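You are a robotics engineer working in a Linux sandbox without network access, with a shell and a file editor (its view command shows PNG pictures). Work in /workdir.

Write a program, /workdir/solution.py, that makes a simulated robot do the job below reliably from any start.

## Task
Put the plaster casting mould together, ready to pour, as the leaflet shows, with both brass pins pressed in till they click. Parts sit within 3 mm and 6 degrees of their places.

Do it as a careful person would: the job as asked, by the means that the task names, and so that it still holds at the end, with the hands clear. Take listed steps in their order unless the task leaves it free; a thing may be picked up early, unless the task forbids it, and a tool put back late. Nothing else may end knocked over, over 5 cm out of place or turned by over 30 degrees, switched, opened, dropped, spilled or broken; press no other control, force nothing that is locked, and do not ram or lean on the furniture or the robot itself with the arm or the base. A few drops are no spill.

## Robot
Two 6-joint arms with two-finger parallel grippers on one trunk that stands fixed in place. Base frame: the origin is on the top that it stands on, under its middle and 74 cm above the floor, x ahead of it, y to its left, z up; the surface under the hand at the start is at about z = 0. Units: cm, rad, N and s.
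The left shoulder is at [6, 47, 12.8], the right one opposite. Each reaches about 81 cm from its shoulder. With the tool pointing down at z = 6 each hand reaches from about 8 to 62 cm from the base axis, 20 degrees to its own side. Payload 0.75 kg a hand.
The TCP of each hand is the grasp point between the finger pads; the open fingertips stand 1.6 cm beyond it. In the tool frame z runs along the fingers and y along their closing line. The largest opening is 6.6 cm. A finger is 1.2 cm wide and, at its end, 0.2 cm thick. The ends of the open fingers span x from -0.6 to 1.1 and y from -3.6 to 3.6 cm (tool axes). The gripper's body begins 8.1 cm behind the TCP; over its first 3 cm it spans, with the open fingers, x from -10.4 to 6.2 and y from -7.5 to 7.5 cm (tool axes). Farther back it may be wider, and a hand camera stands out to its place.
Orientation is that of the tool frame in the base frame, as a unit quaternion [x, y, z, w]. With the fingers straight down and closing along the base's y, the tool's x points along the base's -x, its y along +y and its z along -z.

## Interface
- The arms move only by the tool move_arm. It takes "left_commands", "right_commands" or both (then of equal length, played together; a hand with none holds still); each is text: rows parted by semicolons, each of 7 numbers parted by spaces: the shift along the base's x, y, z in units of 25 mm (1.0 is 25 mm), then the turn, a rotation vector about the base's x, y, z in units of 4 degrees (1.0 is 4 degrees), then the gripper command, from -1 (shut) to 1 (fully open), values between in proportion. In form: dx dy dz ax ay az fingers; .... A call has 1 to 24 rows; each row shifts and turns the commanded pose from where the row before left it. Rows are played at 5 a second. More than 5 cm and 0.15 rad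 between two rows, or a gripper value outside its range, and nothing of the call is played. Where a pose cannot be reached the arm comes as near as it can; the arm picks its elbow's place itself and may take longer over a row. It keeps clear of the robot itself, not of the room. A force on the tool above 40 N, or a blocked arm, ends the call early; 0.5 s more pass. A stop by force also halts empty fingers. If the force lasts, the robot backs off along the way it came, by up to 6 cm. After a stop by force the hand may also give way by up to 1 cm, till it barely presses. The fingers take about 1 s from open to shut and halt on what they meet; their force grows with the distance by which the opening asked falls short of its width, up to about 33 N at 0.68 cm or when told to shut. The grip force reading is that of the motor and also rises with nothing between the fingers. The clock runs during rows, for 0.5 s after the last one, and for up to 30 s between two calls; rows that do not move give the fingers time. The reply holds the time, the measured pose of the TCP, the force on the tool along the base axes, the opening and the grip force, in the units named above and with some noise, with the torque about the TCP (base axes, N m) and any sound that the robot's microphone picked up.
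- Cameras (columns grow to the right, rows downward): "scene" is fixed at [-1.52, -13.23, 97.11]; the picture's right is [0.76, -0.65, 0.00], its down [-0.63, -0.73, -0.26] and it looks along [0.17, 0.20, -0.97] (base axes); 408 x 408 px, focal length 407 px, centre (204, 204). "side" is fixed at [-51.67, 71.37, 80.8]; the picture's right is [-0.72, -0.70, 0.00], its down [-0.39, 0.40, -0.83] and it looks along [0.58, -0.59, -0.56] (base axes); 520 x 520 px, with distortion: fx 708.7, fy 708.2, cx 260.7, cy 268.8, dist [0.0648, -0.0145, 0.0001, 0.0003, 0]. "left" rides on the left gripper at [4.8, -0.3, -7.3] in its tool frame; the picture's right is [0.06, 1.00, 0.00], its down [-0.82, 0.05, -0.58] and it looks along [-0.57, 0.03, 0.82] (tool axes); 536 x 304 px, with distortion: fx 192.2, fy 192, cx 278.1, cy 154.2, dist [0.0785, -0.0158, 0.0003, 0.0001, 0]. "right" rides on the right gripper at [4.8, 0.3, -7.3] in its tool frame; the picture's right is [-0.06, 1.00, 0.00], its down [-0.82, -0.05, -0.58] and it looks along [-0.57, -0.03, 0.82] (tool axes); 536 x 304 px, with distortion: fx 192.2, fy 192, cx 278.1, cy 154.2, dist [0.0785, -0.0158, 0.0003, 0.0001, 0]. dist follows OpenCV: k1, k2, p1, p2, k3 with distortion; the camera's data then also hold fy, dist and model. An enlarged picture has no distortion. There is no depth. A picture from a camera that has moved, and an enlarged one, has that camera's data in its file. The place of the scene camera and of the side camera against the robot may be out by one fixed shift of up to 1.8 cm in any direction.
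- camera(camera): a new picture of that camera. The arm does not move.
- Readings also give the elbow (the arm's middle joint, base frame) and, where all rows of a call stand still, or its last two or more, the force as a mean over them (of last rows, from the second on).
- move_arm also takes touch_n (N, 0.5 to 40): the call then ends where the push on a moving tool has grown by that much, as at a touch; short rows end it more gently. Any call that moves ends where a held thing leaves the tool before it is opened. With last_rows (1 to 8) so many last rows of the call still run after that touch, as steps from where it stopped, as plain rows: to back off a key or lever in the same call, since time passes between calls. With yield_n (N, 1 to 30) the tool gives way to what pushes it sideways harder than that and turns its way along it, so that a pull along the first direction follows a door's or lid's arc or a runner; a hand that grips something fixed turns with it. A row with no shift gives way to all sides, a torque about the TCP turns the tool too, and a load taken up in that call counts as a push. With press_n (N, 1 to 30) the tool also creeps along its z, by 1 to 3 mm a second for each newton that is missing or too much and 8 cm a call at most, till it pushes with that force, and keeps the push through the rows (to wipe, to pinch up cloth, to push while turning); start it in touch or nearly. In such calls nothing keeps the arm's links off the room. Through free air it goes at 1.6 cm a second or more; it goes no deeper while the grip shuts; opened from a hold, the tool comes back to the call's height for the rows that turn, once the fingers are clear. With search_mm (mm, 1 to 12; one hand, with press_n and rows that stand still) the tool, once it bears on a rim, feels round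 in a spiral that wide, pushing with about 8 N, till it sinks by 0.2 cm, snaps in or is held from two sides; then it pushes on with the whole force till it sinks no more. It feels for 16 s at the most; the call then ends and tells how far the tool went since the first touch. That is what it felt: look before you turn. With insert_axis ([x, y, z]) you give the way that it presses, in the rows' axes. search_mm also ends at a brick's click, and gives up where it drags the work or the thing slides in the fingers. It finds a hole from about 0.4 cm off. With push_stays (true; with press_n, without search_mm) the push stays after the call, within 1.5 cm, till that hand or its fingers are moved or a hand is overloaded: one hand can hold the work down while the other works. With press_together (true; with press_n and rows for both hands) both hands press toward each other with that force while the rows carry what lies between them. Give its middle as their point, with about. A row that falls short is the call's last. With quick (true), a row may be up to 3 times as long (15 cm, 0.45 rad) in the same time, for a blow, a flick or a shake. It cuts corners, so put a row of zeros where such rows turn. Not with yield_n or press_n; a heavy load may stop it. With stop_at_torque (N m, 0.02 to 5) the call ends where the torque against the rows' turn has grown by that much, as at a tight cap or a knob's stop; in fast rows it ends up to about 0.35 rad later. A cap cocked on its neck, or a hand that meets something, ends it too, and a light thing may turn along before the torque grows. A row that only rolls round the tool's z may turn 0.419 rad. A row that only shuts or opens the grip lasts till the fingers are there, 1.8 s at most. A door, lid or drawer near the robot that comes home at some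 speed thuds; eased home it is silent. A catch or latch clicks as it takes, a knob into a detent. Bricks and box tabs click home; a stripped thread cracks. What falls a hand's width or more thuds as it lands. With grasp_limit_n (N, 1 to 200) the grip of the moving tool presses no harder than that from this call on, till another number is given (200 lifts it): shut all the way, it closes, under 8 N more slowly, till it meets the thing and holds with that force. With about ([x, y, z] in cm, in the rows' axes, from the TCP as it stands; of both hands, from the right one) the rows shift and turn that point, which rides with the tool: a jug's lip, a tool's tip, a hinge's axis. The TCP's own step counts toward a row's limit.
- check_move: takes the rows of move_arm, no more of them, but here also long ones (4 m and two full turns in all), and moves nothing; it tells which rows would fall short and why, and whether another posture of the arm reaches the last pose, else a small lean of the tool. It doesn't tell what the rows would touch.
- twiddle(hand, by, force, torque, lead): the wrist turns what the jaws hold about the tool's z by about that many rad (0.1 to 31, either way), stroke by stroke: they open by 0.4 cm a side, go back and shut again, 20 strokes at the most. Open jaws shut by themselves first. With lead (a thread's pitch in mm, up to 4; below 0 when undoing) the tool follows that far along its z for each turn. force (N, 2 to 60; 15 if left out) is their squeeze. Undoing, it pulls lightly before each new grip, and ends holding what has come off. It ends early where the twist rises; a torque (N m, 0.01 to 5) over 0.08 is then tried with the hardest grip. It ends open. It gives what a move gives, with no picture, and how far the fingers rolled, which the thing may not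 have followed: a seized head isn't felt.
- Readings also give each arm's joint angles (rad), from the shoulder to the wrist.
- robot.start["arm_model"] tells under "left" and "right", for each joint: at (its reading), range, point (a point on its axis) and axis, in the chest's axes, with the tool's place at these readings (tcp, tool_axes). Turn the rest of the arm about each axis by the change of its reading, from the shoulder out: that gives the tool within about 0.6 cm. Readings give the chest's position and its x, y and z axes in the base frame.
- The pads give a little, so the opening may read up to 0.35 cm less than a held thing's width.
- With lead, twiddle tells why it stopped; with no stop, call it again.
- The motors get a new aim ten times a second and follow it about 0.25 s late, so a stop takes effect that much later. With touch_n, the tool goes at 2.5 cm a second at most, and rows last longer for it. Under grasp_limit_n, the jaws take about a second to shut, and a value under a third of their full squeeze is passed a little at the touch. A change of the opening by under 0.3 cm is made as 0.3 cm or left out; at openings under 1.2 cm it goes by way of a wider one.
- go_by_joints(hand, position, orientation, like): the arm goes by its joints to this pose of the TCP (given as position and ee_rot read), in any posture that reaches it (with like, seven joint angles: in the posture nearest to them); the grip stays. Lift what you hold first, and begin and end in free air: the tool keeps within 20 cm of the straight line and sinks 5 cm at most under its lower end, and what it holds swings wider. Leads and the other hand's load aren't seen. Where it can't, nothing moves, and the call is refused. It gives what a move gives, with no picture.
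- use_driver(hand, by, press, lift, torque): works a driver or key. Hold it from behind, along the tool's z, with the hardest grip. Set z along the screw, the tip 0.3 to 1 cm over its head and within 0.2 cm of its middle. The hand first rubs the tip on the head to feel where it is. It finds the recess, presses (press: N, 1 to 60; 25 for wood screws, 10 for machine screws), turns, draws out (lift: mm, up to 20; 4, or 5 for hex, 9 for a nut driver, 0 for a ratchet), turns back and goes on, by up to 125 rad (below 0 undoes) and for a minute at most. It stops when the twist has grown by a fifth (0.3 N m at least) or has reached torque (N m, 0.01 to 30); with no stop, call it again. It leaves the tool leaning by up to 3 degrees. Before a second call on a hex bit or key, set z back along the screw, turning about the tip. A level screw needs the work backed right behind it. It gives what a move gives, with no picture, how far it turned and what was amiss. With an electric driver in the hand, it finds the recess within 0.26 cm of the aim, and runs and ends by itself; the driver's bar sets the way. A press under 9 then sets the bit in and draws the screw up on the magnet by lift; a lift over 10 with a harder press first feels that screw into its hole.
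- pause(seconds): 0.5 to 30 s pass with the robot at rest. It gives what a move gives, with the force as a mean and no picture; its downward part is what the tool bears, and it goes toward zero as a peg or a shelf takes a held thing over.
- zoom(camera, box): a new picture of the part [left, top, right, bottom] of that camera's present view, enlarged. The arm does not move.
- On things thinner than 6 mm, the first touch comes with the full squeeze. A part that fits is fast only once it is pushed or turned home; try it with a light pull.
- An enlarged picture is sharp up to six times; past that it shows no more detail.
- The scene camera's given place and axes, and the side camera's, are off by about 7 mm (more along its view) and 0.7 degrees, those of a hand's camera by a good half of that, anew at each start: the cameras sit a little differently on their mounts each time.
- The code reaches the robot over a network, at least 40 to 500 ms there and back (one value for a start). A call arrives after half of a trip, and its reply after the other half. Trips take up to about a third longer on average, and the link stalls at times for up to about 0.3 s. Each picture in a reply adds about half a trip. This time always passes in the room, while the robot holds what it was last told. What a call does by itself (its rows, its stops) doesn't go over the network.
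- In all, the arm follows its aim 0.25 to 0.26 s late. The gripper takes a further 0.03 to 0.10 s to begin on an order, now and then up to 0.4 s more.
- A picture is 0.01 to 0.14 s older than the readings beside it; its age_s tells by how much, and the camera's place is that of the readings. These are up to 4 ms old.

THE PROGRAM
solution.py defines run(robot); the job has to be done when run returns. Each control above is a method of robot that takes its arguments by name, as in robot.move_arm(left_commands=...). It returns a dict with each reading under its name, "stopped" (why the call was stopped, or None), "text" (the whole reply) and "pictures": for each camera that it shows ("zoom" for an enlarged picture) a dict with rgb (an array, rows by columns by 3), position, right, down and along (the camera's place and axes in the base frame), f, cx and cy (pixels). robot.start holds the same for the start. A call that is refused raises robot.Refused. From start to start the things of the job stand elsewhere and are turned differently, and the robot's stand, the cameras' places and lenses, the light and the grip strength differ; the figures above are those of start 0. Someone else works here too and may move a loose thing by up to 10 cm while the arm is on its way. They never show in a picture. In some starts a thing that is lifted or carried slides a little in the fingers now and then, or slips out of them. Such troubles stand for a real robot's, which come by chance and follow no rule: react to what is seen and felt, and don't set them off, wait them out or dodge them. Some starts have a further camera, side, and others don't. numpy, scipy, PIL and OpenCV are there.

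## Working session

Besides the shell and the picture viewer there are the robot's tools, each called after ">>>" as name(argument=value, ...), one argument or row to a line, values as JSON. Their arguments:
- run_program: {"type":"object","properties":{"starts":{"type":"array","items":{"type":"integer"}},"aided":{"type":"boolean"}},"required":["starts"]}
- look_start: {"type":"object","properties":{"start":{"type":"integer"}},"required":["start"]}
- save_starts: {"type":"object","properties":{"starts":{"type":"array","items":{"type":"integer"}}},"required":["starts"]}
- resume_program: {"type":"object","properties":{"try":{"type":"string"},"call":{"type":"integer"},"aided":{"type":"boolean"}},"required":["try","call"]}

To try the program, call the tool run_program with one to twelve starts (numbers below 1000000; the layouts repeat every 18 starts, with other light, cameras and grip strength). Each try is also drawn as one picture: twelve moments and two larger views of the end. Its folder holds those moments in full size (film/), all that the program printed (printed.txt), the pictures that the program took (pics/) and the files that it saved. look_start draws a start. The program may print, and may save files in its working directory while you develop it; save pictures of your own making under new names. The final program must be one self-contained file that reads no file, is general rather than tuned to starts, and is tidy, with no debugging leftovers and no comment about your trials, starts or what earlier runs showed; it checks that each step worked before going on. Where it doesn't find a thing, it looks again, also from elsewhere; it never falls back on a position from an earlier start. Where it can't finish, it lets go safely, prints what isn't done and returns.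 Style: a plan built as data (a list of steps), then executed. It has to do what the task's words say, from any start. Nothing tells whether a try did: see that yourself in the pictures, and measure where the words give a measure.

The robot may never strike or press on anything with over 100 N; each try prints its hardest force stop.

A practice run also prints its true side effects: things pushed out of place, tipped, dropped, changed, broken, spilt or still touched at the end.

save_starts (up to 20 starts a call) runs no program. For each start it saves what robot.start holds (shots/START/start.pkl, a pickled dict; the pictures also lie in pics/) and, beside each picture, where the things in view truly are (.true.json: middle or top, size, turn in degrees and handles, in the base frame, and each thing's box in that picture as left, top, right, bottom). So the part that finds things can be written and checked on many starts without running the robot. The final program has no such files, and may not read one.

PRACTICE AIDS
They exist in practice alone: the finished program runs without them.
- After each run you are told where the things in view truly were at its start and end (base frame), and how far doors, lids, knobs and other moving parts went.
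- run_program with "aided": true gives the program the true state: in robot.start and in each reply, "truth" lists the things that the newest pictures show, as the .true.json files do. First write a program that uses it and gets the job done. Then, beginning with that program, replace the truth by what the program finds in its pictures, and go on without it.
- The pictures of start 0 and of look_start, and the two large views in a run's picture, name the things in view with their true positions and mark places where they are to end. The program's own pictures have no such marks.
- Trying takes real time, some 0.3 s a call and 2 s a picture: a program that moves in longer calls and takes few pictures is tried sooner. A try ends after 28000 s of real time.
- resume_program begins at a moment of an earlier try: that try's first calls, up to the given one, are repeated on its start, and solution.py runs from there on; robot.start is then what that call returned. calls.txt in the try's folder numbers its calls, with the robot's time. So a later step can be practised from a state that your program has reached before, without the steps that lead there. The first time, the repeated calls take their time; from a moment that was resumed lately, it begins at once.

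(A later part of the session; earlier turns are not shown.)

```bash
cd /workdir; sed -n '150,172p;186,192p;211,260p' runs/031_start349/log.txt | grep -v " o[0-9]* scene \(half\|clamp\|collar\|funnel\|foot\|board\)" | cut -c1-520; echo; grep -h -c "passed its limit" runs/02[0-8]*/log.txt | sort | uniq -c
```

```text
  98  204.9       identify pin [55.5 -1.2  4. ] 0.53
  99  204.9       o72 scene pin True q0.76 seen0.69 d5 mm [ 1.6  0.1 -1.7] deg [-0.   0.2 -0.2] sd [0.3 0.2 1.1]
 100  204.9       o73 side foot True q0.92 seen0.95 d1 mm [-0.2  0.  -0.5] deg [0.1 0.  0.1] sd [0.6 1.  1.6]
 100  204.9       o74 side pin True q0.87 seen0.66 d3 mm [ 0.2  0.  -1.4] deg [-0.1  0.3 -0. ] sd [0.6 1.1 1.4]
 100  204.9     SITS first pin [-0.4 -0.7  1.4] 0.4deg TRUE [-0. -0.  0.] t1 footerr [-7. -3. -0.]
 100  204.9 > advance first pin
 100  204.9   > press pin@[55.2 -1.4  4.7]
 100  204.9     > travel right P([54.8 -1.9 11.7] z[ 0.34  0.35 -0.87] x[0.89 0.18 0.42]) 0.00
 101  209.0       jaws 0.00 -> 0.0
 102  211.9       jaws 0.00 -> 0.0
 103  211.9     o75 right foot True q0.95 seen0.33 d0 mm [0.1 0.1 0.1] deg [-0.  -0.   0.1] sd [0.2 0.3 0.4]
 110  221.3     settle 7 calls miss mm [0.4 0.  0.2] 0.6deg
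 125  240.8     push 1.24 lim 33 -> 0.69  -0,-1,-3.2|2,2,2 0,-0,-4.5|2,3,4 1,0,-4.6|3,2,5 -0,-1,-5.2|-1,-0,7 -0,-1,-5.2|-7,-5,6 -0,-1,-5.4|-2,-2,10 -0,-1,-5.7|0,1,15 -0,-1,-5.6|4,4,18 -1,-1,-6.1|-5,-3,18 -1,-1,-6.3|2,3,24 -1,-2,-6.5|-1,-0,27 -1,-2,-6.6|-8,-6,28 -2,-2,-6.7|-7,-5,31 -1,-2,-6.9|1,2,38 -3,-4,-4.3|-4,-4,-1
 127  244.4     > inspect right pin@[55.2 -1.3  4.7]
 128  247.1       jaws 6.60 -> 6.56
 129  247.1       o76 right foot True q0.98 seen0.66 d0 mm [0.  0.1 0.2] deg [-0.   0.   0.1] sd [0.2 0.2 0.3]
 129  247.1       o76 right funnel True q0.84 seen0.15 d0 mm [-0.1 -0.1  0.3] deg [-0.1  0.1  0. ] sd [1.  0.4 0.5]
 129  247.1       o76 right half None q0.00 seen0.00 d0 mm [0.1 0.  0.1] deg [ 0.  0. -0.] sd [0.4 0.6 0.9]
 129  247.1       o77 right collar True q0.68 seen0.26 d0 mm [-0.   0.   0.1] deg [-0.2 -0.1  0. ] sd [0.5 0.5 0.6]
 129  247.1       o78 right pin False q0.06 seen0.62 d0 mm [-0.  0.  0.] deg [ 0. -0.  0.] sd [0.4 0.5 0.6]
 129  247.1       o79 right pin True q0.72 seen0.66 d1 mm [-1.  -0.6 -0.2] deg [ 0. -0.  0.] sd [0.3 0.4 1.1]
 129  247.1       identify pin [55.1 -1.3  4. ] 0.00
 149  270.9     TROUBLE the right arm was stopped: stopped in row 3 (right hand): the force on the tool passed its limit at 40 N (the readings are from after the stop); the commanded pose is now the measured one
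 149  270.9 > take_stock
 149  270.9   > get_clear right
 151  274.1   > get_clear left
 151  274.1   > survey False
 183  319.6     TROUBLE the right arm was stopped: stopped in row 3 (right hand): the force on the tool passed its limit at 40 N (the readings are from after the stop); the commanded pose is now the measured one
 183  319.6 > take_stock
 183  319.6   > get_clear right
 185  322.9   > get_clear left
 185  322.9   > survey False
 194  331.8     o103 scene pin True q0.70 seen0.66 d0 mm [ 0.1  0.1 -0.1] deg [ 0.  0. -0.] sd [0.4 0.3 1. ]
 194  331.8     o104 scene pin True q0.81 seen1.00 d0 mm [-0.4 -0.  -0. ] deg [ 0.   0.  -0.3] sd [0.4 0.5 0.8]
 194  331.8 > advance first pin
 194  331.8   > press pin@[55.2 -1.4  4.7]
 194  331.8     > travel right P([54.7 -2.  11.6] z[ 0.34  0.35 -0.87] x[0.89 0.18 0.42]) 0.00
 196  342.7       jaws 0.00 -> 0.0
 197  342.7     o105 right foot True q0.95 seen0.34 d0 mm [ 0.2 -0.1 -0. ] deg [-0.1 -0.   0.1] sd [0.2 0.3 0.6]
 202  349.5     settle 5 calls miss mm [0.6 0.  0.9] 0.4deg
 213  364.1     push 1.21 lim 33 -> 0.66  -1,1,-4.6|-4,-3,2 0,2,-4.7|0,-0,4 1,2,-5.1|-2,-2,8 1,3,-5.3|1,1,12 1,3,-5.5|2,2,16 0,2,-5.8|6,4,19 -0,2,-6.2|-4,-3,21 -1,2,-6.5|-5,-4,24 -1,2,-6.6|3,3,29 -1,2,-6.6|9,7,35 -0,2,-4.6|0,-0,0
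 215  367.6   SITS first pin [0. 0. 0.] 0.0deg TRUE [-0.  1.  0.] t1 footerr [-7. -3. -0.]
 215  367.6 > advance second pin
 215  367.6   > make_sure pin@[44.7 -9.3  1.8]
 215  367.6   > pick T(pin@[44.7 -9.3  1.8] cost 8.6 right lean 90 w4.0 stop P([ 54.7 -36.4   1.8] z[0.5  0.87 0.  ] x[ 0.  0. -1.]))
 215  367.6     > travel right P([45.5 -9.5  8.3] z[-0.12  0.04 -0.99] x[ 0.94 -0.31 -0.13]) 4.90
 217  375.1       jaws 4.90 -> 4.91
 218  375.1     o106 right pin True q0.85 seen1.00 d1 mm [ 0.3  0.5 -0.7] deg [ 0.1  0.2 -0.3] sd [0.4 0.4 0.9]
 218  375.1     o106 right foot True q0.98 seen0.15 d1 mm [0.4 0.1 0.2] deg [ 0.1 -0.  -0. ] sd [0.2 0.5 0.5]
 218  375.1     o106 right collar True q0.59 seen0.07 d0 mm [ 0.2 -0.2 -0.3] deg [-0. -0. -0.] sd [0.5 0.9 0.5]
 219  377.3     settle 1 calls miss mm [ 0.8  1.3 -0.3] 0.3deg
 220  377.3     o107 right pin True q0.86 seen1.00 d0 mm [-0.1  0.3 -0.3] deg [-0.   0.  -0.1] sd [0.3 0.3 0.6]
 223  381.1     settle 3 calls miss mm [0.2 0.4 0.3] 0.2deg
 229  388.3     push 1.23 lim 7 -> 1.22  -0,-0,-2.8|-1,-1,1 -0,0,-4.9|-0,-1,2 -0,1,-6.1|1,1,2 -0,1,-8.1|0,-1,2 -1,1,-11.2|1,0,2 -1,1,-12.2|1,1,2
 230  389.5     push 0.25 lim 4 -> 0.21  -0,0,-2.1|0,-0,2
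 231  391.1     jaws 0.00 -> 3.88
 233  393.5     o108 right pin True q0.90 seen0.98 d1 mm [ 0.6  1.6 -0.3] deg [ 0.1  0.4 -0.1] sd [0.4 0.3 0.6]
 233  393.5   > set_down right 12 poses
 233  393.5     > travel right P([ 45.5 -31.5   7. ] z[ 0.13 -0.   -0.99] x[0.99 0.   0.13])
 235  399.1     settle 1 calls miss mm [ 1.7 -0.6  0.8] 0.0deg
 235  399.1     > lower_and_leave right 3.00
 250  417.6       push 3.00 lim 4 -> 1.99  0,0,-1.5|1,0,2 0,0,-3.5|1,1,2 1,0,-5.2|1,0,2 1,0,-6.8|1,1,2 1,0,-8.6|0,0,2 1,0,-10.4|0,0,2 1,0,-11.8|0,1,2 1,0,-13.5|1,0,2 1,0,-15.2|-0,0,2 1,0,-17.1|1,0,2 1,0,-19.7|1,0,2 1,0,-20.0|0,0,6 2,1,-20.0|-0,0,11 2,0,-19.9|-1,0,11 1,-0,-19.4|-2,-1,-1
 250  417.6       > let_go right None
 251  419.2         jaws 4.90 -> 4.88
 253  423.2 > advance second pin
 253  423.2   > make_sure pin@[ 46.  -31.6   1.8]
 253  423.2   > pick T(pin@[ 46.  -31.6   1.8] cost 1.8 right lean 47 w1.2 )
 253  423.2     > travel right P([ 46.  -36.6   6.7] z[ 0.    0.68 -0.73] x[-0.01 -0.73 -0.68]) 2.10
 254  425.2       jaws 2.10 -> 2.07
 255  430.2       jaws 2.10 -> 2.07

     94 0
      1 36
      1 6
      1 8
```

```bash
cd /workdir; grep -n -E "TROUBLE|> pick|> drag|> put|adopt pin|> set_down|> advance|doubt_all|jaws 0.00" runs/031_start348/log.txt | cut -c1-200 | head -90
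```

```text
38:  12   12.2     adopt pin@[42.8 15.8  1.3] tilt 90
133:  51  142.0     adopt pin@[ 35.9 -14.3  -0.5] tilt 91
137:  53  146.5 > advance first pin
140:  53  146.5   > pick T(pin@[44.2 16.4  1.8] cost 4.9 left lean 61 w1.2 )
151:  70  177.3     jaws 0.00 -> 1.06
153:  72  179.7   > put left G([55.85 -2.32  2.59])
198: 104  224.2 > advance first pin
201: 107  235.5       jaws 0.00 -> 0.0
202: 109  244.6       jaws 0.00 -> 0.0
208: 126  266.8 > advance second pin
210: 126  266.8   > pick T(funnel@[ 39.6 -13.9   3.6] cost 10.0 left lean 45 w5.45 stop P([53.9 16.6  2. ] z[-0.44  0.76  0.47] x[-0.24  0.41 -0.88]))
221: 147  327.0     jaws 0.00 -> 5.28
223: 148  329.5     TROUBLE the left arm was stopped: stopped in row 7 (left hand): the held thing left the tool; the commanded pose is now the measured one
271: 166  356.8     adopt pin@[76.1 -9.3  1.6] tilt 88
273: 167  356.8 > advance second pin
277: 168  356.8   TROUBLE no way was found to bring the second pin
322: 181  375.8     adopt pin@[76.4 -6.8  1.7] tilt 89
324: 182  375.8 > advance second pin
328: 183  375.8   TROUBLE no way was found to bring the second pin
373: 196  394.5     adopt pin@[76.5 -6.7  1.6] tilt 88
375: 197  394.5 > advance second pin
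379: 198  394.5   TROUBLE no way was found to bring the second pin
425: 211  412.7     adopt pin@[76.4 -8.2  1.5] tilt 89
442: 217  431.9     adopt pin@[80.7  7.8  2.9] tilt 29
444: 218  431.9 > advance second pin
448: 219  431.9   TROUBLE no way was found to bring the second pin
453: 221  444.7     > doubt_all
607: 278  614.2     adopt pin@[ 35.2 -13.7   1.9] tilt 1
611: 281  623.8 > advance second pin
613: 281  623.8   > pick T(pin@[ 35.  -13.6   2. ] cost 8.4 right lean 10 w1.2 )
625: 296  647.2     jaws 0.00 -> 0.0
627: 297  649.0     TROUBLE the fingers did not get the pin
641: 304  656.9 > advance second pin
643: 304  656.9   > pick T(pin@[ 35.  -13.6   2. ] cost 6.7 right lean 10 w1.2 )
658: 311  676.9 > advance second pin
660: 311  676.9   > pick T(pin@[ 34.7 -13.2   2. ] cost 8.6 right lean 10 w1.2 )
671: 325  697.2     jaws 0.00 -> 0.0
673: 326  699.0     TROUBLE the fingers did not get the pin
687: 333  706.7 > advance second pin
689: 333  706.7   > pick T(pin@[ 34.8 -13.3   2. ] cost 9.9 right lean 10 w1.2 )
701: 349  732.8     jaws 0.00 -> 0.0
703: 350  734.6     TROUBLE the fingers did not get the pin
731: 363  742.4     adopt pin@[ 36. -14.   1.] tilt 92
732: 363  742.4 > advance second pin
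734: 363  742.4   > pick T(funnel@[ 39.4 -13.9   3.6] cost 10.3 left lean 45 w5.45 stop P([50.1 17.3  2. ] z[0.76 0.44 0.47] x[ 0.41  0.24 -0.88]))
747: 376  771.0     jaws 0.00 -> 5.24
749: 378  773.4   > set_down left 12 poses
756: 397  805.4 > advance second pin
758: 397  805.4   > pick T(pin@[ 35.8 -14.2   0.6] cost 2.3 right lean 70 w1.2 )
768: 423  844.2     jaws 0.00 -> 1.06
770: 425  846.6   > put right G([ 55.99 -13.14   2.6 ])
807: 465  897.2 > advance second pin
810: 466  901.3       jaws 0.00 -> 0.0
811: 468  907.5       jaws 0.00 -> 0.0
818: 490  935.7 > advance first half
821: 490  935.7   > pick T(half@[ 61.7 -32.6   6.4] cost 5.5 right lean 20 w5.2 stop P([ 51.9 -34.2   1.2] z[0. 0. 1.] x[0. 1. 0.]))
833: 512  973.9     jaws 0.00 -> 5.19
835: 514  976.3   > set_down right 7 poses
842: 530 1008.6 > advance first half
845: 530 1008.6   > pick T(half@[ 51.9 -30.7   6.3] cost 0.5 right lean 60 w5.2 )
856: 546 1034.8     jaws 0.00 -> 5.19
858: 548 1037.2   > put right G([55.96 -7.72  4.  ])
894: 591 1089.6 > advance second half
896: 591 1089.6   > pick T(half@[61.7  8.4  6.3] cost 19.4 left lean 40 w2.6 stop P([56.6 11.4  1.2] z[0. 0. 1.] x[-0.5  -0.87  0.  ]))
909: 609 1128.2     jaws 0.00 -> 2.55
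911: 611 1130.6   > set_down left 1 poses
918: 630 1159.2 > advance second half
920: 630 1159.2   > pick T(half@[55.2  8.3  6.3] cost 8.0 right lean 60 w5.2 )
930: 648 1191.6     jaws 0.00 -> 5.19
932: 650 1194.0   > put right G([55.94 -7.73  3.99])
962: 708 1271.0 > advance first clamp
969: 710 1278.1   > pick T(clamp@[ 42.1 -26.1   3.2] cost 0.6 right lean 30 w3.1 )
979: 726 1301.0     jaws 0.00 -> 3.08
981: 728 1303.4   > put right G([50.81 -7.68  5.75])
1034: 775 1360.7 > advance second clamp
1036: 775 1360.7   > pick T(clamp@[ 40.5 -47.    1. ] cost 19.5 right lean 105 w3.1 stop P([ 54.2 -27.6   2.1] z[0.34 0.94 0.  ] x[ 0.94 -0.34  0.  ]))
1046: 792 1411.0     jaws 0.00 -> 3.04
1048: 794 1413.4   > set_down right 163 poses
1055: 816 1449.8 > advance second clamp
1057: 816 1449.8   > pick T(clamp@[ 55.2 -25.7   2.1] cost 13.5 right lean 90 w4.0 stop P([ 43.9 -22.7   2.7] z[1. 0. 0.] x[ 0.  0. -1.]))
1068: 829 1474.2     jaws 0.00 -> 3.91
1070: 831 1476.6   > set_down right 17 poses
1077: 851 1508.5 > advance second clamp
1079: 851 1508.5   > pick T(clamp@[ 45.8 -22.5   2.7] cost 5.7 right lean 90 w1.8 )
1090: 863 1527.1     jaws 0.00 -> 1.75
1092: 865 1529.5   > put right G([61.11 -7.81  5.77])
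1131: 906 1583.5 > advance collar
1133: 906 1583.5   > pick T(collar@[46.6 10.3  2.8] cost 5.3 left lean 60 w5.4 )
1149: 923 1615.5     jaws 0.00 -> 5.3
1151: 925 1618.3   > put left G([55.95 -7.78 13.57])
```

```bash
cd /workdir; ls; wc -l src/*.py; cat build.sh; grep -n "clicked\|clicks" src/*.py
```

```text
build.sh
dev.py
devlog.py
e1.py
ex1.py
ex2.py
ex3.py
ex4.py
ex5.py
ex6.py
exlib.py
faults.py
faults2.py
geo.py
geo2.py
geo3.py
geo4.py
geo5.py
kin.py
lg.sh
lg2.sh
log.txt
mk.sh
p2.sh
p3.sh
pics
rec.py
replay.py
resume.py
rp.py
rp2.py
runs
sh.py
shots
sim.py
sm.sh
solution.py
src
src_021
src_024
src_025
src_026
src_029
src_030
st.sh
start0
sub.py
t1.py
t10.py
t11.py
t12.py
t13.py
t14.py
t15.py
t2.py
t20.py
t21.py
t22.py
t23.py
t24.py
t25.py
t26.py
t27.py
t28.py
t29.py
t3.py
t30.py
t31.py
t32.py
t33.py
t34.py
t35.py
t36.py
t37.py
t38.py
t39.py
t4.py
t40.py
t41.py
t42.py
t43.py
t44.py
t45.py
t46.py
t47.py
t48.py
t49.py
t5.py
t50.py
t51.py
t52.py
t53.py
t6.py
t7.py
t8.py
t9.py
w
   210 src/10_geometry.py
   169 src/20_parts.py
   394 src/30_vision.py
   336 src/40_arm.py
   532 src/50_world.py
   324 src/60_planner.py
   438 src/70_skills.py
   176 src/80_main.py
  2579 total
#!/bin/sh
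cd /workdir; cat src/*.py > solution.py
[ "$1" = final ] || cat devlog.py >> solution.py
[ "$1" = faults ] && cat faults.py >> solution.py
[ "$1" = faults2 ] && cat faults2.py >> solution.py
python3 -c "import ast;ast.parse(open('solution.py').read())"
src/40_arm.py:139:        self.jaws, self.held, self.grasp, self.clicks = 1.0, None, None, 0
src/40_arm.py:203:        self.clicks += any(sound in reply["text"] for sound in ("click", "snap"))
src/40_arm.py:302:        start, first, gone, force, clicks = self.pose, self.q, 0.0, 0.0, self.clicks
src/40_arm.py:306:        while gone < depth - 0.07 and force <= limit and self.clicks == clicks and np.linalg.norm(self.force) < 34:
src/50_world.py:68:        self.kind, self.goal, self.presses, self.shunts, self.clicked = kind, None, 0, 0, False
src/50_world.py:326:                and self.check(camera, view, thing) is False and not thing.clicked]
src/60_planner.py:25:    clicks: bool = False
src/70_skills.py:374:        likely = raised(home, step.drops[0] * step.clicks)
src/70_skills.py:418:        clicks = arm.clicks
src/70_skills.py:420:        if arm.clicks == clicks:
src/70_skills.py:423:        thing.clicked = step.clicks and (arm.clicks > clicks or (abs(felt) < 0.25 and thing.presses > 1))
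src/70_skills.py:424:        if thing.clicked:
src/70_skills.py:437:        if not thing.clicked:
src/80_main.py:9:PIN_FIT = dict(entry=1.4, rise=3.2, drops=(0.5, 0.85), press=33, clicks=True)
src/80_main.py:51:        if step.clicks:
src/80_main.py:52:            return thing.clicked or self.is_built_on(step)
src/80_main.py:108:                and (step.clicks or step.slides or offset[2] > 0.15) and thing.presses < most)
src/80_main.py:111:        is_fast = step.clicks and (thing.local - step.place)[2, 3] < 0.28
src/80_main.py:121:        elif is_free and self.can_press(step, thing, most=4 if step.clicks else 3):
```

```bash
cd /workdir; cat src/70_skills.py
```

```text
# ------------------------------------------------------------------ what the hands do

NUDGES = 0.12 * np.array([(0, 0, 0), (0, 0, 0), (1, 1, 0), (-1, -1, 0), (1, -1, 0), (-1, 1, 0)])


class Worker:
    def __init__(self, world):
        self.world = world

    def space(self, arm, without=()):
        return Space(arm, Terrain(self.world.obstacles(without)), slack=0.018 if arm.held else 0.0)

    # -------------------------------------------------------------- getting about

    def park(self, arm):
        if np.abs(arm.q - PARKED).max() > 0.2:
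            arm.follow(self.space(arm).route(PARKED))

    def travel(self, arm, pose, opening=None):
        """Take a hand to a pose. To have an opening there, its fingers shut before it goes, or open afterwards."""
        for other in self.world.arms:
            if other is not arm:
                self.park(other)
        if opening is not None and opening < arm.width:
            self.narrow(arm, opening)
        arm.follow(self.space(arm).route(arm.readings_at(pose)))
        if opening is not None:
            arm.set_jaws(opening)

    def narrow(self, arm, opening):
        """Bring empty fingers closer together, at a place where nothing is between them."""
        if self.space(arm).rooms(np.tile(arm.q, (6, 1)), np.linspace(opening, arm.width, 6))[0].min() < 0.3:
            self.park(arm)
        arm.set_jaws(opening)
        if arm.width > opening + 0.6:
            arm.set_jaws(WIDEST)
            raise Trouble(f"something is between the fingers of the {arm.name} hand")

    def get_ready(self):
        """Take both arms up above all things, and aside."""
        for arm in self.world.arms:
            arm.take_over(max(33 - arm.pose[2, 3], 1.0))
            arm.follow([np.r_[arm.q[0], PARKED[1:5], arm.q[5]], PARKED])

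    def get_clear(self, arm):
        """Bring a hand out into free air and set down what it still holds."""
        if arm.held:
            arm.send([], rest=4)
            if not self.still_holds(arm):
                self.world.forget(arm.held)
                arm.held = None
        if self.space(arm).least_room(arm.q) < 2:
            ways = [Z] if arm.held else [-arm.pose[:3, 2], unit(Z - arm.pose[:3, 2]), Z]
            for pose in (shift(distance * way) @ arm.pose for distance in (4, 2) for way in ways):
                if posture_room(arm.readings_at(pose), JOINT_ENDS) > 0.01:
                    arm.glide(pose, pace=0.3)
                    break
        if arm.astray:
            arm.take_over(1.0)
        if arm.held:
            self.set_down(arm)

    # -------------------------------------------------------------- looking

    def view_of(self, arm, thing, distance, earlier, along=(0, 0, 0)):
        """A hand's picture of a thing from where it shows well, unlike some earlier postures, rather along an axis."""
        poses, costs = self.space(arm).viewpoints(thing.middle, distance)
        postures = arm.readings_at(poses)
        costs += 0.2 * np.linalg.norm(postures - arm.q, axis=1)
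        costs -= 14 * np.abs(unit((poses @ arm.camera.local)[:, :3, 3] - thing.middle) @ along)
        for q in earlier:
            costs += 4 * np.exp(-np.linalg.norm((postures - q) * (2, 2, 2, 1, 1, 0.7), axis=1))
        for k in np.flatnonzero(np.isfinite(costs)):
            costs[k] -= 8 * self.world.share_seen(arm.camera.lens, poses[k] @ arm.camera.local, thing)
        if np.isfinite(costs.min()):
            self.travel(arm, poses[costs.argmin()], WIDEST)
        earlier.append(arm.q)
        return arm.camera.picture()

    def calibrate(self, arm):
        """Learn an arm's errors by looking at the foot from postures that differ."""
        world, good = self.world, 0
        with world.belief.on_trial():
            for _ in range(7):
                view = self.view_of(arm, world.foot, 28 - 2.5 * good, arm.outlooks)
                world.observe_fingers(arm, view)
                good += bool(world.observe(arm.camera, view, world.foot, enough=0.68 - 0.01 * len(arm.outlooks)))
                if good > 1:
                    world.review(arm.camera, view, without=[world.foot])
                if good == 4:
                    arm.calibrated = True
                    return
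            raise Trouble(f"the {arm.name} hand does not make out the foot")

    def hand_views(self):
        """Pictures from the hands: of the mould, and then first of places that the camera overhead cannot see."""
        world, scene = self.world, self.world.fixed[0]
        if any(thing.goal for thing in world.things):
            for arm in world.arms:
                yield arm, self.view_of(arm, world.foot, 26, [])
        spots = moved(world.board.pose, grid(np.arange(-42, 43, 1.5), np.arange(-21, 22, 1.5), [1.5]))
        spots = spots[world.obstacles()[map_cells(spots)] < 2]
        unseen = np.where(in_sight(scene.current(scene.lens), spots, world.screens(scene)), 0.05, 1.0)
        for mirage in world.mirages[-2:]:
            unseen[np.linalg.norm((spots - mirage.middle)[:, :2], axis=1) < 4] = 10
        near = np.linalg.norm(spots[:, None] - spots, axis=2) < 9
        for _ in range(10):
            spot, options = spots[np.argmax(near @ unseen)], []
            for arm in world.arms:
                poses, costs = self.space(arm).viewpoints(spot, 26)
                for pose in poses[costs < min(costs.min() + 1.5, 6)]:
                    lens = View(arm.camera.lens.rgb, pose @ arm.camera.local, arm.camera.lens.f, arm.camera.lens.centre)
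                    seen = np.linalg.norm(spots - lens.eye, axis=1) < 36
                    seen[seen] = in_sight(lens, spots[seen], [(*thing.item, 0.5) for thing in world.things
                                                              if thing.kind is not BOARD])
                    options.append((unseen @ seen, arm, pose, seen))
            unseen[np.linalg.norm(spots - spot, axis=1) < 9] *= 0.5
            if options:
                _, arm, pose, seen = max(options, key=lambda option: option[0])
                unseen[seen] *= 0.03
                self.travel(arm, pose, WIDEST)
                yield arm, arm.camera.picture()

    def survey(self, from_scratch):
        """Bring what is known of all things up to date with the fixed cameras."""
        world = self.world
        for arm in world.arms:
            self.park(arm)
        if from_scratch:
            world.doubt_all()
        for camera in world.fixed:
            view = camera.mosaic()
            for thing in world.review(camera, view):
                if camera is world.fixed[0] and not (thing.goal and self.is_still_there(thing)):
                    world.forget(thing)
            for kind in world.missing():
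                world.find(camera, view, kind)
            if camera is world.fixed[0] and camera.white is not None:
                world.map_cloth(camera, view)
            if not world.missing():
                break
        if {BOARD, FOOT} & set(world.missing()):
            raise Trouble("the foot on its board is not to be seen")

    def shows(self, arm, thing, earlier):
        """Whether a thing is borne out from a new side."""
        view = self.view_of(arm, thing, 17, earlier)
        return self.world.refit(arm.camera, view, thing, AT_REST)

    def is_still_there(self, thing):
        """Ask a hand about a thing of which the camera overhead is in doubt."""
        arm = self.nearest_first(thing)[0]
        verdict = self.shows(arm, thing, thing.outlooks)
        self.park(arm)
        return verdict is not False

    def nearest_first(self, thing):
        return sorted(self.world.arms, key=lambda arm: np.linalg.norm(arm.shoulder - thing.middle))

    def make_sure(self, thing):
        """Look at a thing from the side till it is clear which way round it lies."""
        for arm in self.nearest_first(thing):
            earlier = []
            while thing.ambiguous and len(earlier) < 2:
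                view = self.view_of(arm, thing, 17, earlier, along=thing.pose[:3, :3] @ thing.kind.telling)
                if self.world.refit(arm.camera, view, thing, AT_REST) is False:
                    self.lose(thing)
                self.world.tell_apart(arm.camera, view, thing)
        thing.ambiguous = False

    def look_again(self, thing):
        if not self.shows(self.nearest_first(thing)[0], thing, thing.outlooks):
            self.lose(thing)

    def lose(self, thing):
        if self.world.look([thing], self.world.fixed) != [False]:
            self.world.mirages.append(thing)
        self.world.forget(thing)
        raise Trouble(f"the {thing.kind.name} is not where it was thought to be")

    def search(self, kinds):
        """Look with the hands for things that the fixed cameras do not show."""
        world = self.world
        for arm, view in self.hand_views():
            world.review(arm.camera, view)
            known = list(world.things)
            for kind in world.missing():
                world.find(arm.camera, view, kind)
            for thing in [thing for thing in world.things if thing not in known]:
                if not self.shows(arm, thing, [arm.q]):
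                    world.forget(thing)
            if not kinds & set(world.missing()):
                return

    # -------------------------------------------------------------- picking up

    def confirm(self, arm, thing, opening):
        """Look closely at a thing that is about to be taken, and at its neighbours."""
        world, view, stand = self.world, arm.camera.picture(), arm.pose
        is_there = world.refit(arm.camera, view, thing, AT_REST)
        for other in world.review(arm.camera, view, without=[thing]):
            verdict = world.look([other], world.fixed)[0]
            if verdict is False or (verdict is None and not other.doubted):
                other.doubted = True
                raise Trouble(f"the {other.kind.name} seems to have been moved")
        if is_there is None and (is_there := self.shows(arm, thing, [arm.q])):
            self.travel(arm, stand, opening)
        if not is_there:
            self.lose(thing)
        if thing.bottom < BOARD_TOP + 1:
            world.rest(thing)

    def pick(self, transfer):
        """Take a part and lift it. Does nothing if a close look shows that the grasp has to be chosen anew."""
        thing, arm, grasp, kind = transfer.thing, transfer.arm, transfer.grasp, transfer.thing.kind
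        thing.displace(transfer.variant)

        def cost():
            return self.space(arm, [thing]).rate_handling(thing.pose[None] @ grasp.pose, grasp.width, grasp.opening)[0]

        planned = cost()
        arm.tried.append(thing.pose @ grasp.pose)
        self.travel(arm, backed(thing.pose @ grasp.pose, STAND_OFF), grasp.opening)
        self.confirm(arm, thing, grasp.opening)
        if cost() > planned + 1.5:
            return
        arm.settle(backed(thing.pose @ grasp.pose, 2.4), within=0.15)
        if self.world.look([thing], [arm.camera]) == [False]:
            raise Trouble(f"the {kind.name} has gone from under the hand")
        arm.settle(backed(thing.pose @ grasp.pose, 1.2), within=0.09)
        way = (thing.pose @ grasp.pose - arm.pose)[:3, 3]
        blocked = arm.push(unit(way), np.linalg.norm(way), limit=7) < np.linalg.norm(way) - 0.7
        if not blocked:
            arm.push(-Z, kind.feel_down, limit=4)
            arm.set_jaws(0)
        if blocked or not -0.5 < arm.width - grasp.width < 0.35:
            arm.set_jaws(max(grasp.opening, arm.width + 0.4 * (not blocked)))
            raise Trouble(f"the fingers did not get the {kind.name}")
        arm.held, arm.grasp, thing.goal, thing.match = thing, grasp, None, 1.0
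        thing.ride_on(arm)
        thing.loosen(spread((0.05, 0.2, 0.05), (0.06, 0.04, 0.06)), arm.pose @ shift(TIP))
        self.lift(arm)

    def lift(self, arm):
        """Raise the part just taken. If it is seen to have slid in the fingers, it goes back to be taken anew."""
        thing = arm.held
        pinched = moved(inverse(thing.local), TIP)
        arm.glide(raised(arm.pose, LIFT), pace=0.3)
        if not self.sees_held(arm, arm.camera.picture()) or np.linalg.norm(moved(thing.local, pinched) - TIP) > 0.7:
            if self.still_holds(arm):
                self.lower_and_leave(arm, LIFT + 0.3)
            raise Trouble(f"the {thing.kind.name} has slid in the {arm.name} hand")

    @staticmethod
    def still_holds(arm):
        return arm.width > min(0.6 * arm.grasp.width, 1.5)

    def sees_held(self, arm, view):
        """See how the part lies in the fingers. Tells whether it is still there."""
        thing, pinch = arm.held, inverse(arm.held.local) @ shift(TIP)
        return self.still_holds(arm) and self.world.refit(arm.camera, view, thing, IN_FINGERS, at=pinch,
                                                          ceiling=thing.match + 0.04) is not False

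    def drag(self, thing, arm, touch, way):
        """Draw a part along by the shut fingertips on its top."""
        point = inverse(touch)[:3, 3]
        self.travel(arm, shift(thing.top + 3.5 * Z) @ touch, 0.0)
        self.world.look([self.world.foot, thing], [arm.camera])
        arm.settle(shift(thing.top + 0.4 * Z) @ touch, 0.08, point)
        arm.push(-Z, 0.7, 4, point)
        gone = arm.push(unit(way), np.linalg.norm(way), 13, point, bearing=9)
        thing.local, thing.shunts = shift(gone * unit(way)) @ thing.local, thing.shunts + 1
        thing.may_have_moved((0.5, 0.5, 0.05), (0.02, 0.02, 0.15))
        arm.glide(raised(arm.pose, 2.0), pace=0.2)
        self.look_again(thing)

    # -------------------------------------------------------------- putting down

    @staticmethod
    def hold(arm):
        return Grasp(inverse(arm.held.local), arm.grasp.width, 0.0)

    def sight(self, arm, goal, cameras=()):
        """Look at the held part and at what is to take it."""
        world, view = self.world, arm.camera.picture()
        if not self.sees_held(arm, view):
            raise Trouble(f"the {goal.step.name} has slipped in the {arm.name} hand")
        if world.observe(arm.camera, view, goal.foot) is False and world.look([goal.foot], world.fixed) != [True]:
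            raise Trouble("the foot is not where it was thought to be")
        for thing in world.things:
            if thing.goal:
                world.observe(arm.camera, view, thing)
        world.look([goal.foot, *goal.bearers, arm.held], cameras)

    def put(self, arm, goal):
        """Bring the held part over its place, lower it in, let go and see how it sits."""
        thing, step = arm.held, goal.step
        costs = self.space(arm).rate_goal(step.kind, [self.hold(arm)], goal)[..., 0]
        if not np.isfinite(costs.min()):
            raise Trouble(f"the {step.name} cannot be put in as it is held")
        drop, variant = best_index(costs)
        drop, aside = step.drops[drop], goal.pose[:3, :3] @ step.aside
        thing.displace(inverse(variants(step.kind)[variant]))

        def over(height, offset):
            return shift(height * Z + offset) @ goal.pose @ inverse(thing.local)

        def lower(limit):
            """Go down to where the part may be let go; gives the height that is left."""
            height = (thing.pose - goal.pose)[2, 3]
            return height - arm.push(-Z, height - drop + 0.5 * (drop == 0), limit, thing.local[:3, 3])

        arm.tried.append(over(drop, 0))
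        self.travel(arm, over(step.rise, aside))
        goal.foot.may_have_moved((0.03, 0.03, 0.003), (0.0005, 0.0005, 0.004))
        self.sight(arm, goal, self.world.fixed)
        arm.settle(over(step.rise, 0.6 * aside), 0.25, thing.local[:3, 3])
        for nudge in NUDGES:
            for height, offset, within in ((0.8, 0.3 * aside, 0.12), (0.35, nudge, 0.08)):
                arm.settle(over(step.entry + height, offset), within, thing.local[:3, 3])
                self.sight(arm, goal)
            arm.settle(over(step.entry + 0.35, nudge), 0.055, thing.local[:3, 3])
            left = lower(5)
            if left < max(drop + 0.25, step.entry - 0.35):
                break
            arm.glide(raised(arm.pose, 0.8), pace=0.2)
        else:
            raise Trouble(f"the {step.name} does not go in")
        if left > drop + 0.4:
            left = lower(10)
        if step.has_play:
            arm.settle(over(max(left, 0.15), 0), 0.06, thing.local[:3, 3])
        thing.goal, thing.presses = goal, 0
        self.let_go(arm, goal.foot)
        self.inspect(arm, thing)

    def set_down(self, arm, stops=()):
        """Lower the held part onto the board by feel: at one of some stops, or else wherever and however it can be."""
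        thing = arm.held
        for poses in (np.reshape(stops, (-1, 4, 4)), resting_places(self.world, thing),
                      resting_places(self.world, thing, rests=[(-thing.pose[2, :3], ALL_ROUND)])):
            costs = self.space(arm).rate_grasps(thing.kind, [self.hold(arm)], poses)
            if np.isfinite(costs).any():
                break
        else:
            raise Trouble(f"there is no room to set the {thing.kind.name} down")
        place, variant, _ = best_index(costs + np.linspace(0, 1, len(costs))[:, None, None])
        tool = poses[place] @ variants(thing.kind)[variant] @ inverse(thing.local)
        self.travel(arm, raised(tool, LIFT))
        arm.settle(raised(tool, 1.8), within=0.2)
        self.lower_and_leave(arm, 3.0)
        thing.shunts += 1

    def lower_and_leave(self, arm, depth):
        thing = arm.held
        arm.push(-Z, depth, limit=4)
        self.let_go(arm, None)
        thing.may_have_moved(0.15, 0.04)
        self.world.rest(thing)

    def let_go(self, arm, base):
        thing, arm.held = arm.held, None
        thing.ride_on(base)
        arm.set_jaws(max(arm.grasp.opening, arm.width + 0.8))
        arm.glide(backed(arm.pose, 2), pace=0.2)
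        arm.glide(backed(arm.pose, STAND_OFF - 2))

    def inspect(self, arm, thing):
        """See where a part has come to rest after the hand has left it. If that is far out, look a second time."""
        world, foot, step, earlier = self.world, thing.goal.foot, thing.goal.step, []
        left_at, home = thing.local, inverse(foot.pose) @ thing.goal.pose
        likely = raised(home, step.drops[0] * step.clicks)
        for attempt in range(3):
            thing.local = likely
            if attempt or world.share_seen(arm.camera.lens, arm.camera.pose, thing) < 0.45 \
                    or self.space(arm).rooms(arm.q, np.array(WIDEST))[0] < 0.5:
                thing.local = blend(likely, left_at, 0.3)
                view = self.view_of(arm, thing, 17, earlier)
                thing.local = likely
            else:
                arm.set_jaws(WIDEST)
                view = arm.camera.picture()
            world.review(arm.camera, view, without=[thing])
            if world.refit(arm.camera, view, thing, SEATED, [left_at, blend(likely, left_at, 0.5)]):
                if world.has_toppled(arm.camera, view, thing.kind, thing.pose, [thing]):
                    break
                world.look([foot, thing], world.fixed)
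                is_credible = attempt or np.all(misfit(thing.kind, thing.local, likely) < 1.3 * ALLOWED)
                if is_credible and thing.local[2, 3] > home[2, 3] - 0.3:
                    return
        world.forget(thing)
        raise Trouble(f"the {thing.kind.name} has not stayed where it was put")

    def press(self, thing):
        """Push a part home from above with the shut fingertips, and draw it into place if it slides.

        A pin that gives no click counts as home only once a further press feels it to be.
        """
        world, goal, step, options = self.world, thing.goal, thing.goal.step, []
        travel = max((thing.pose - goal.pose)[2, 3], 0.0)
        for aside in np.unique(np.outer((0, 0.5, 1), step.aside), axis=0):
            top = Z * thing.kind.shape.corners[:, 2].max() + aside
            cost, arm, touch = plan_touch(world, thing, moved(thing.pose, top) + np.outer((0, -travel, 1.5, 3.5), Z))
            options.append((cost + 3 * np.linalg.norm(aside), arm, touch, top))
        cost, arm, touch, top = min(options, key=lambda option: option[0])
        point, thing.presses = inverse(touch)[:3, 3], thing.presses + 1
        if not np.isfinite(cost):
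            return

        def over(height):
            return shift(moved(thing.pose, top) + height * Z) @ touch

        self.travel(arm, over(3.5), 0.0)
        if world.look([goal.foot, thing], [arm.camera])[1] is False:
            return self.inspect(arm, thing)
        clicks = arm.clicks
        arm.settle(over(0.4), 0.08, point)
        if arm.clicks == clicks:
            arm.push(-Z, travel + 1.1, 5 if step.slides and travel < 0.15 else step.press, point)
        felt = (moved(arm.pose, point) - moved(goal.pose, top))[2]
        thing.clicked = step.clicks and (arm.clicks > clicks or (abs(felt) < 0.25 and thing.presses > 1))
        if thing.clicked:
            thing.fix(step.place)
            thing.may_have_moved(0.05, 0.02)
        elif felt < -0.55:
            world.forget(thing)
            raise Trouble(f"the fingertips did not meet the {thing.kind.name}")
        else:
            thing.displace(shift(0, 0, max(felt, 0.0) - travel))
        if step.slides:
            way = (moved(goal.pose, top) - moved(thing.pose, top)) * (1, 1, 0)
            arm.push(unit(way), np.linalg.norm(way), 7, point, bearing=5)
        arm.glide(raised(arm.pose, 1.0), pace=0.2)
        arm.glide(over(3.5))
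        if not thing.clicked:
            self.inspect(arm, thing)
```

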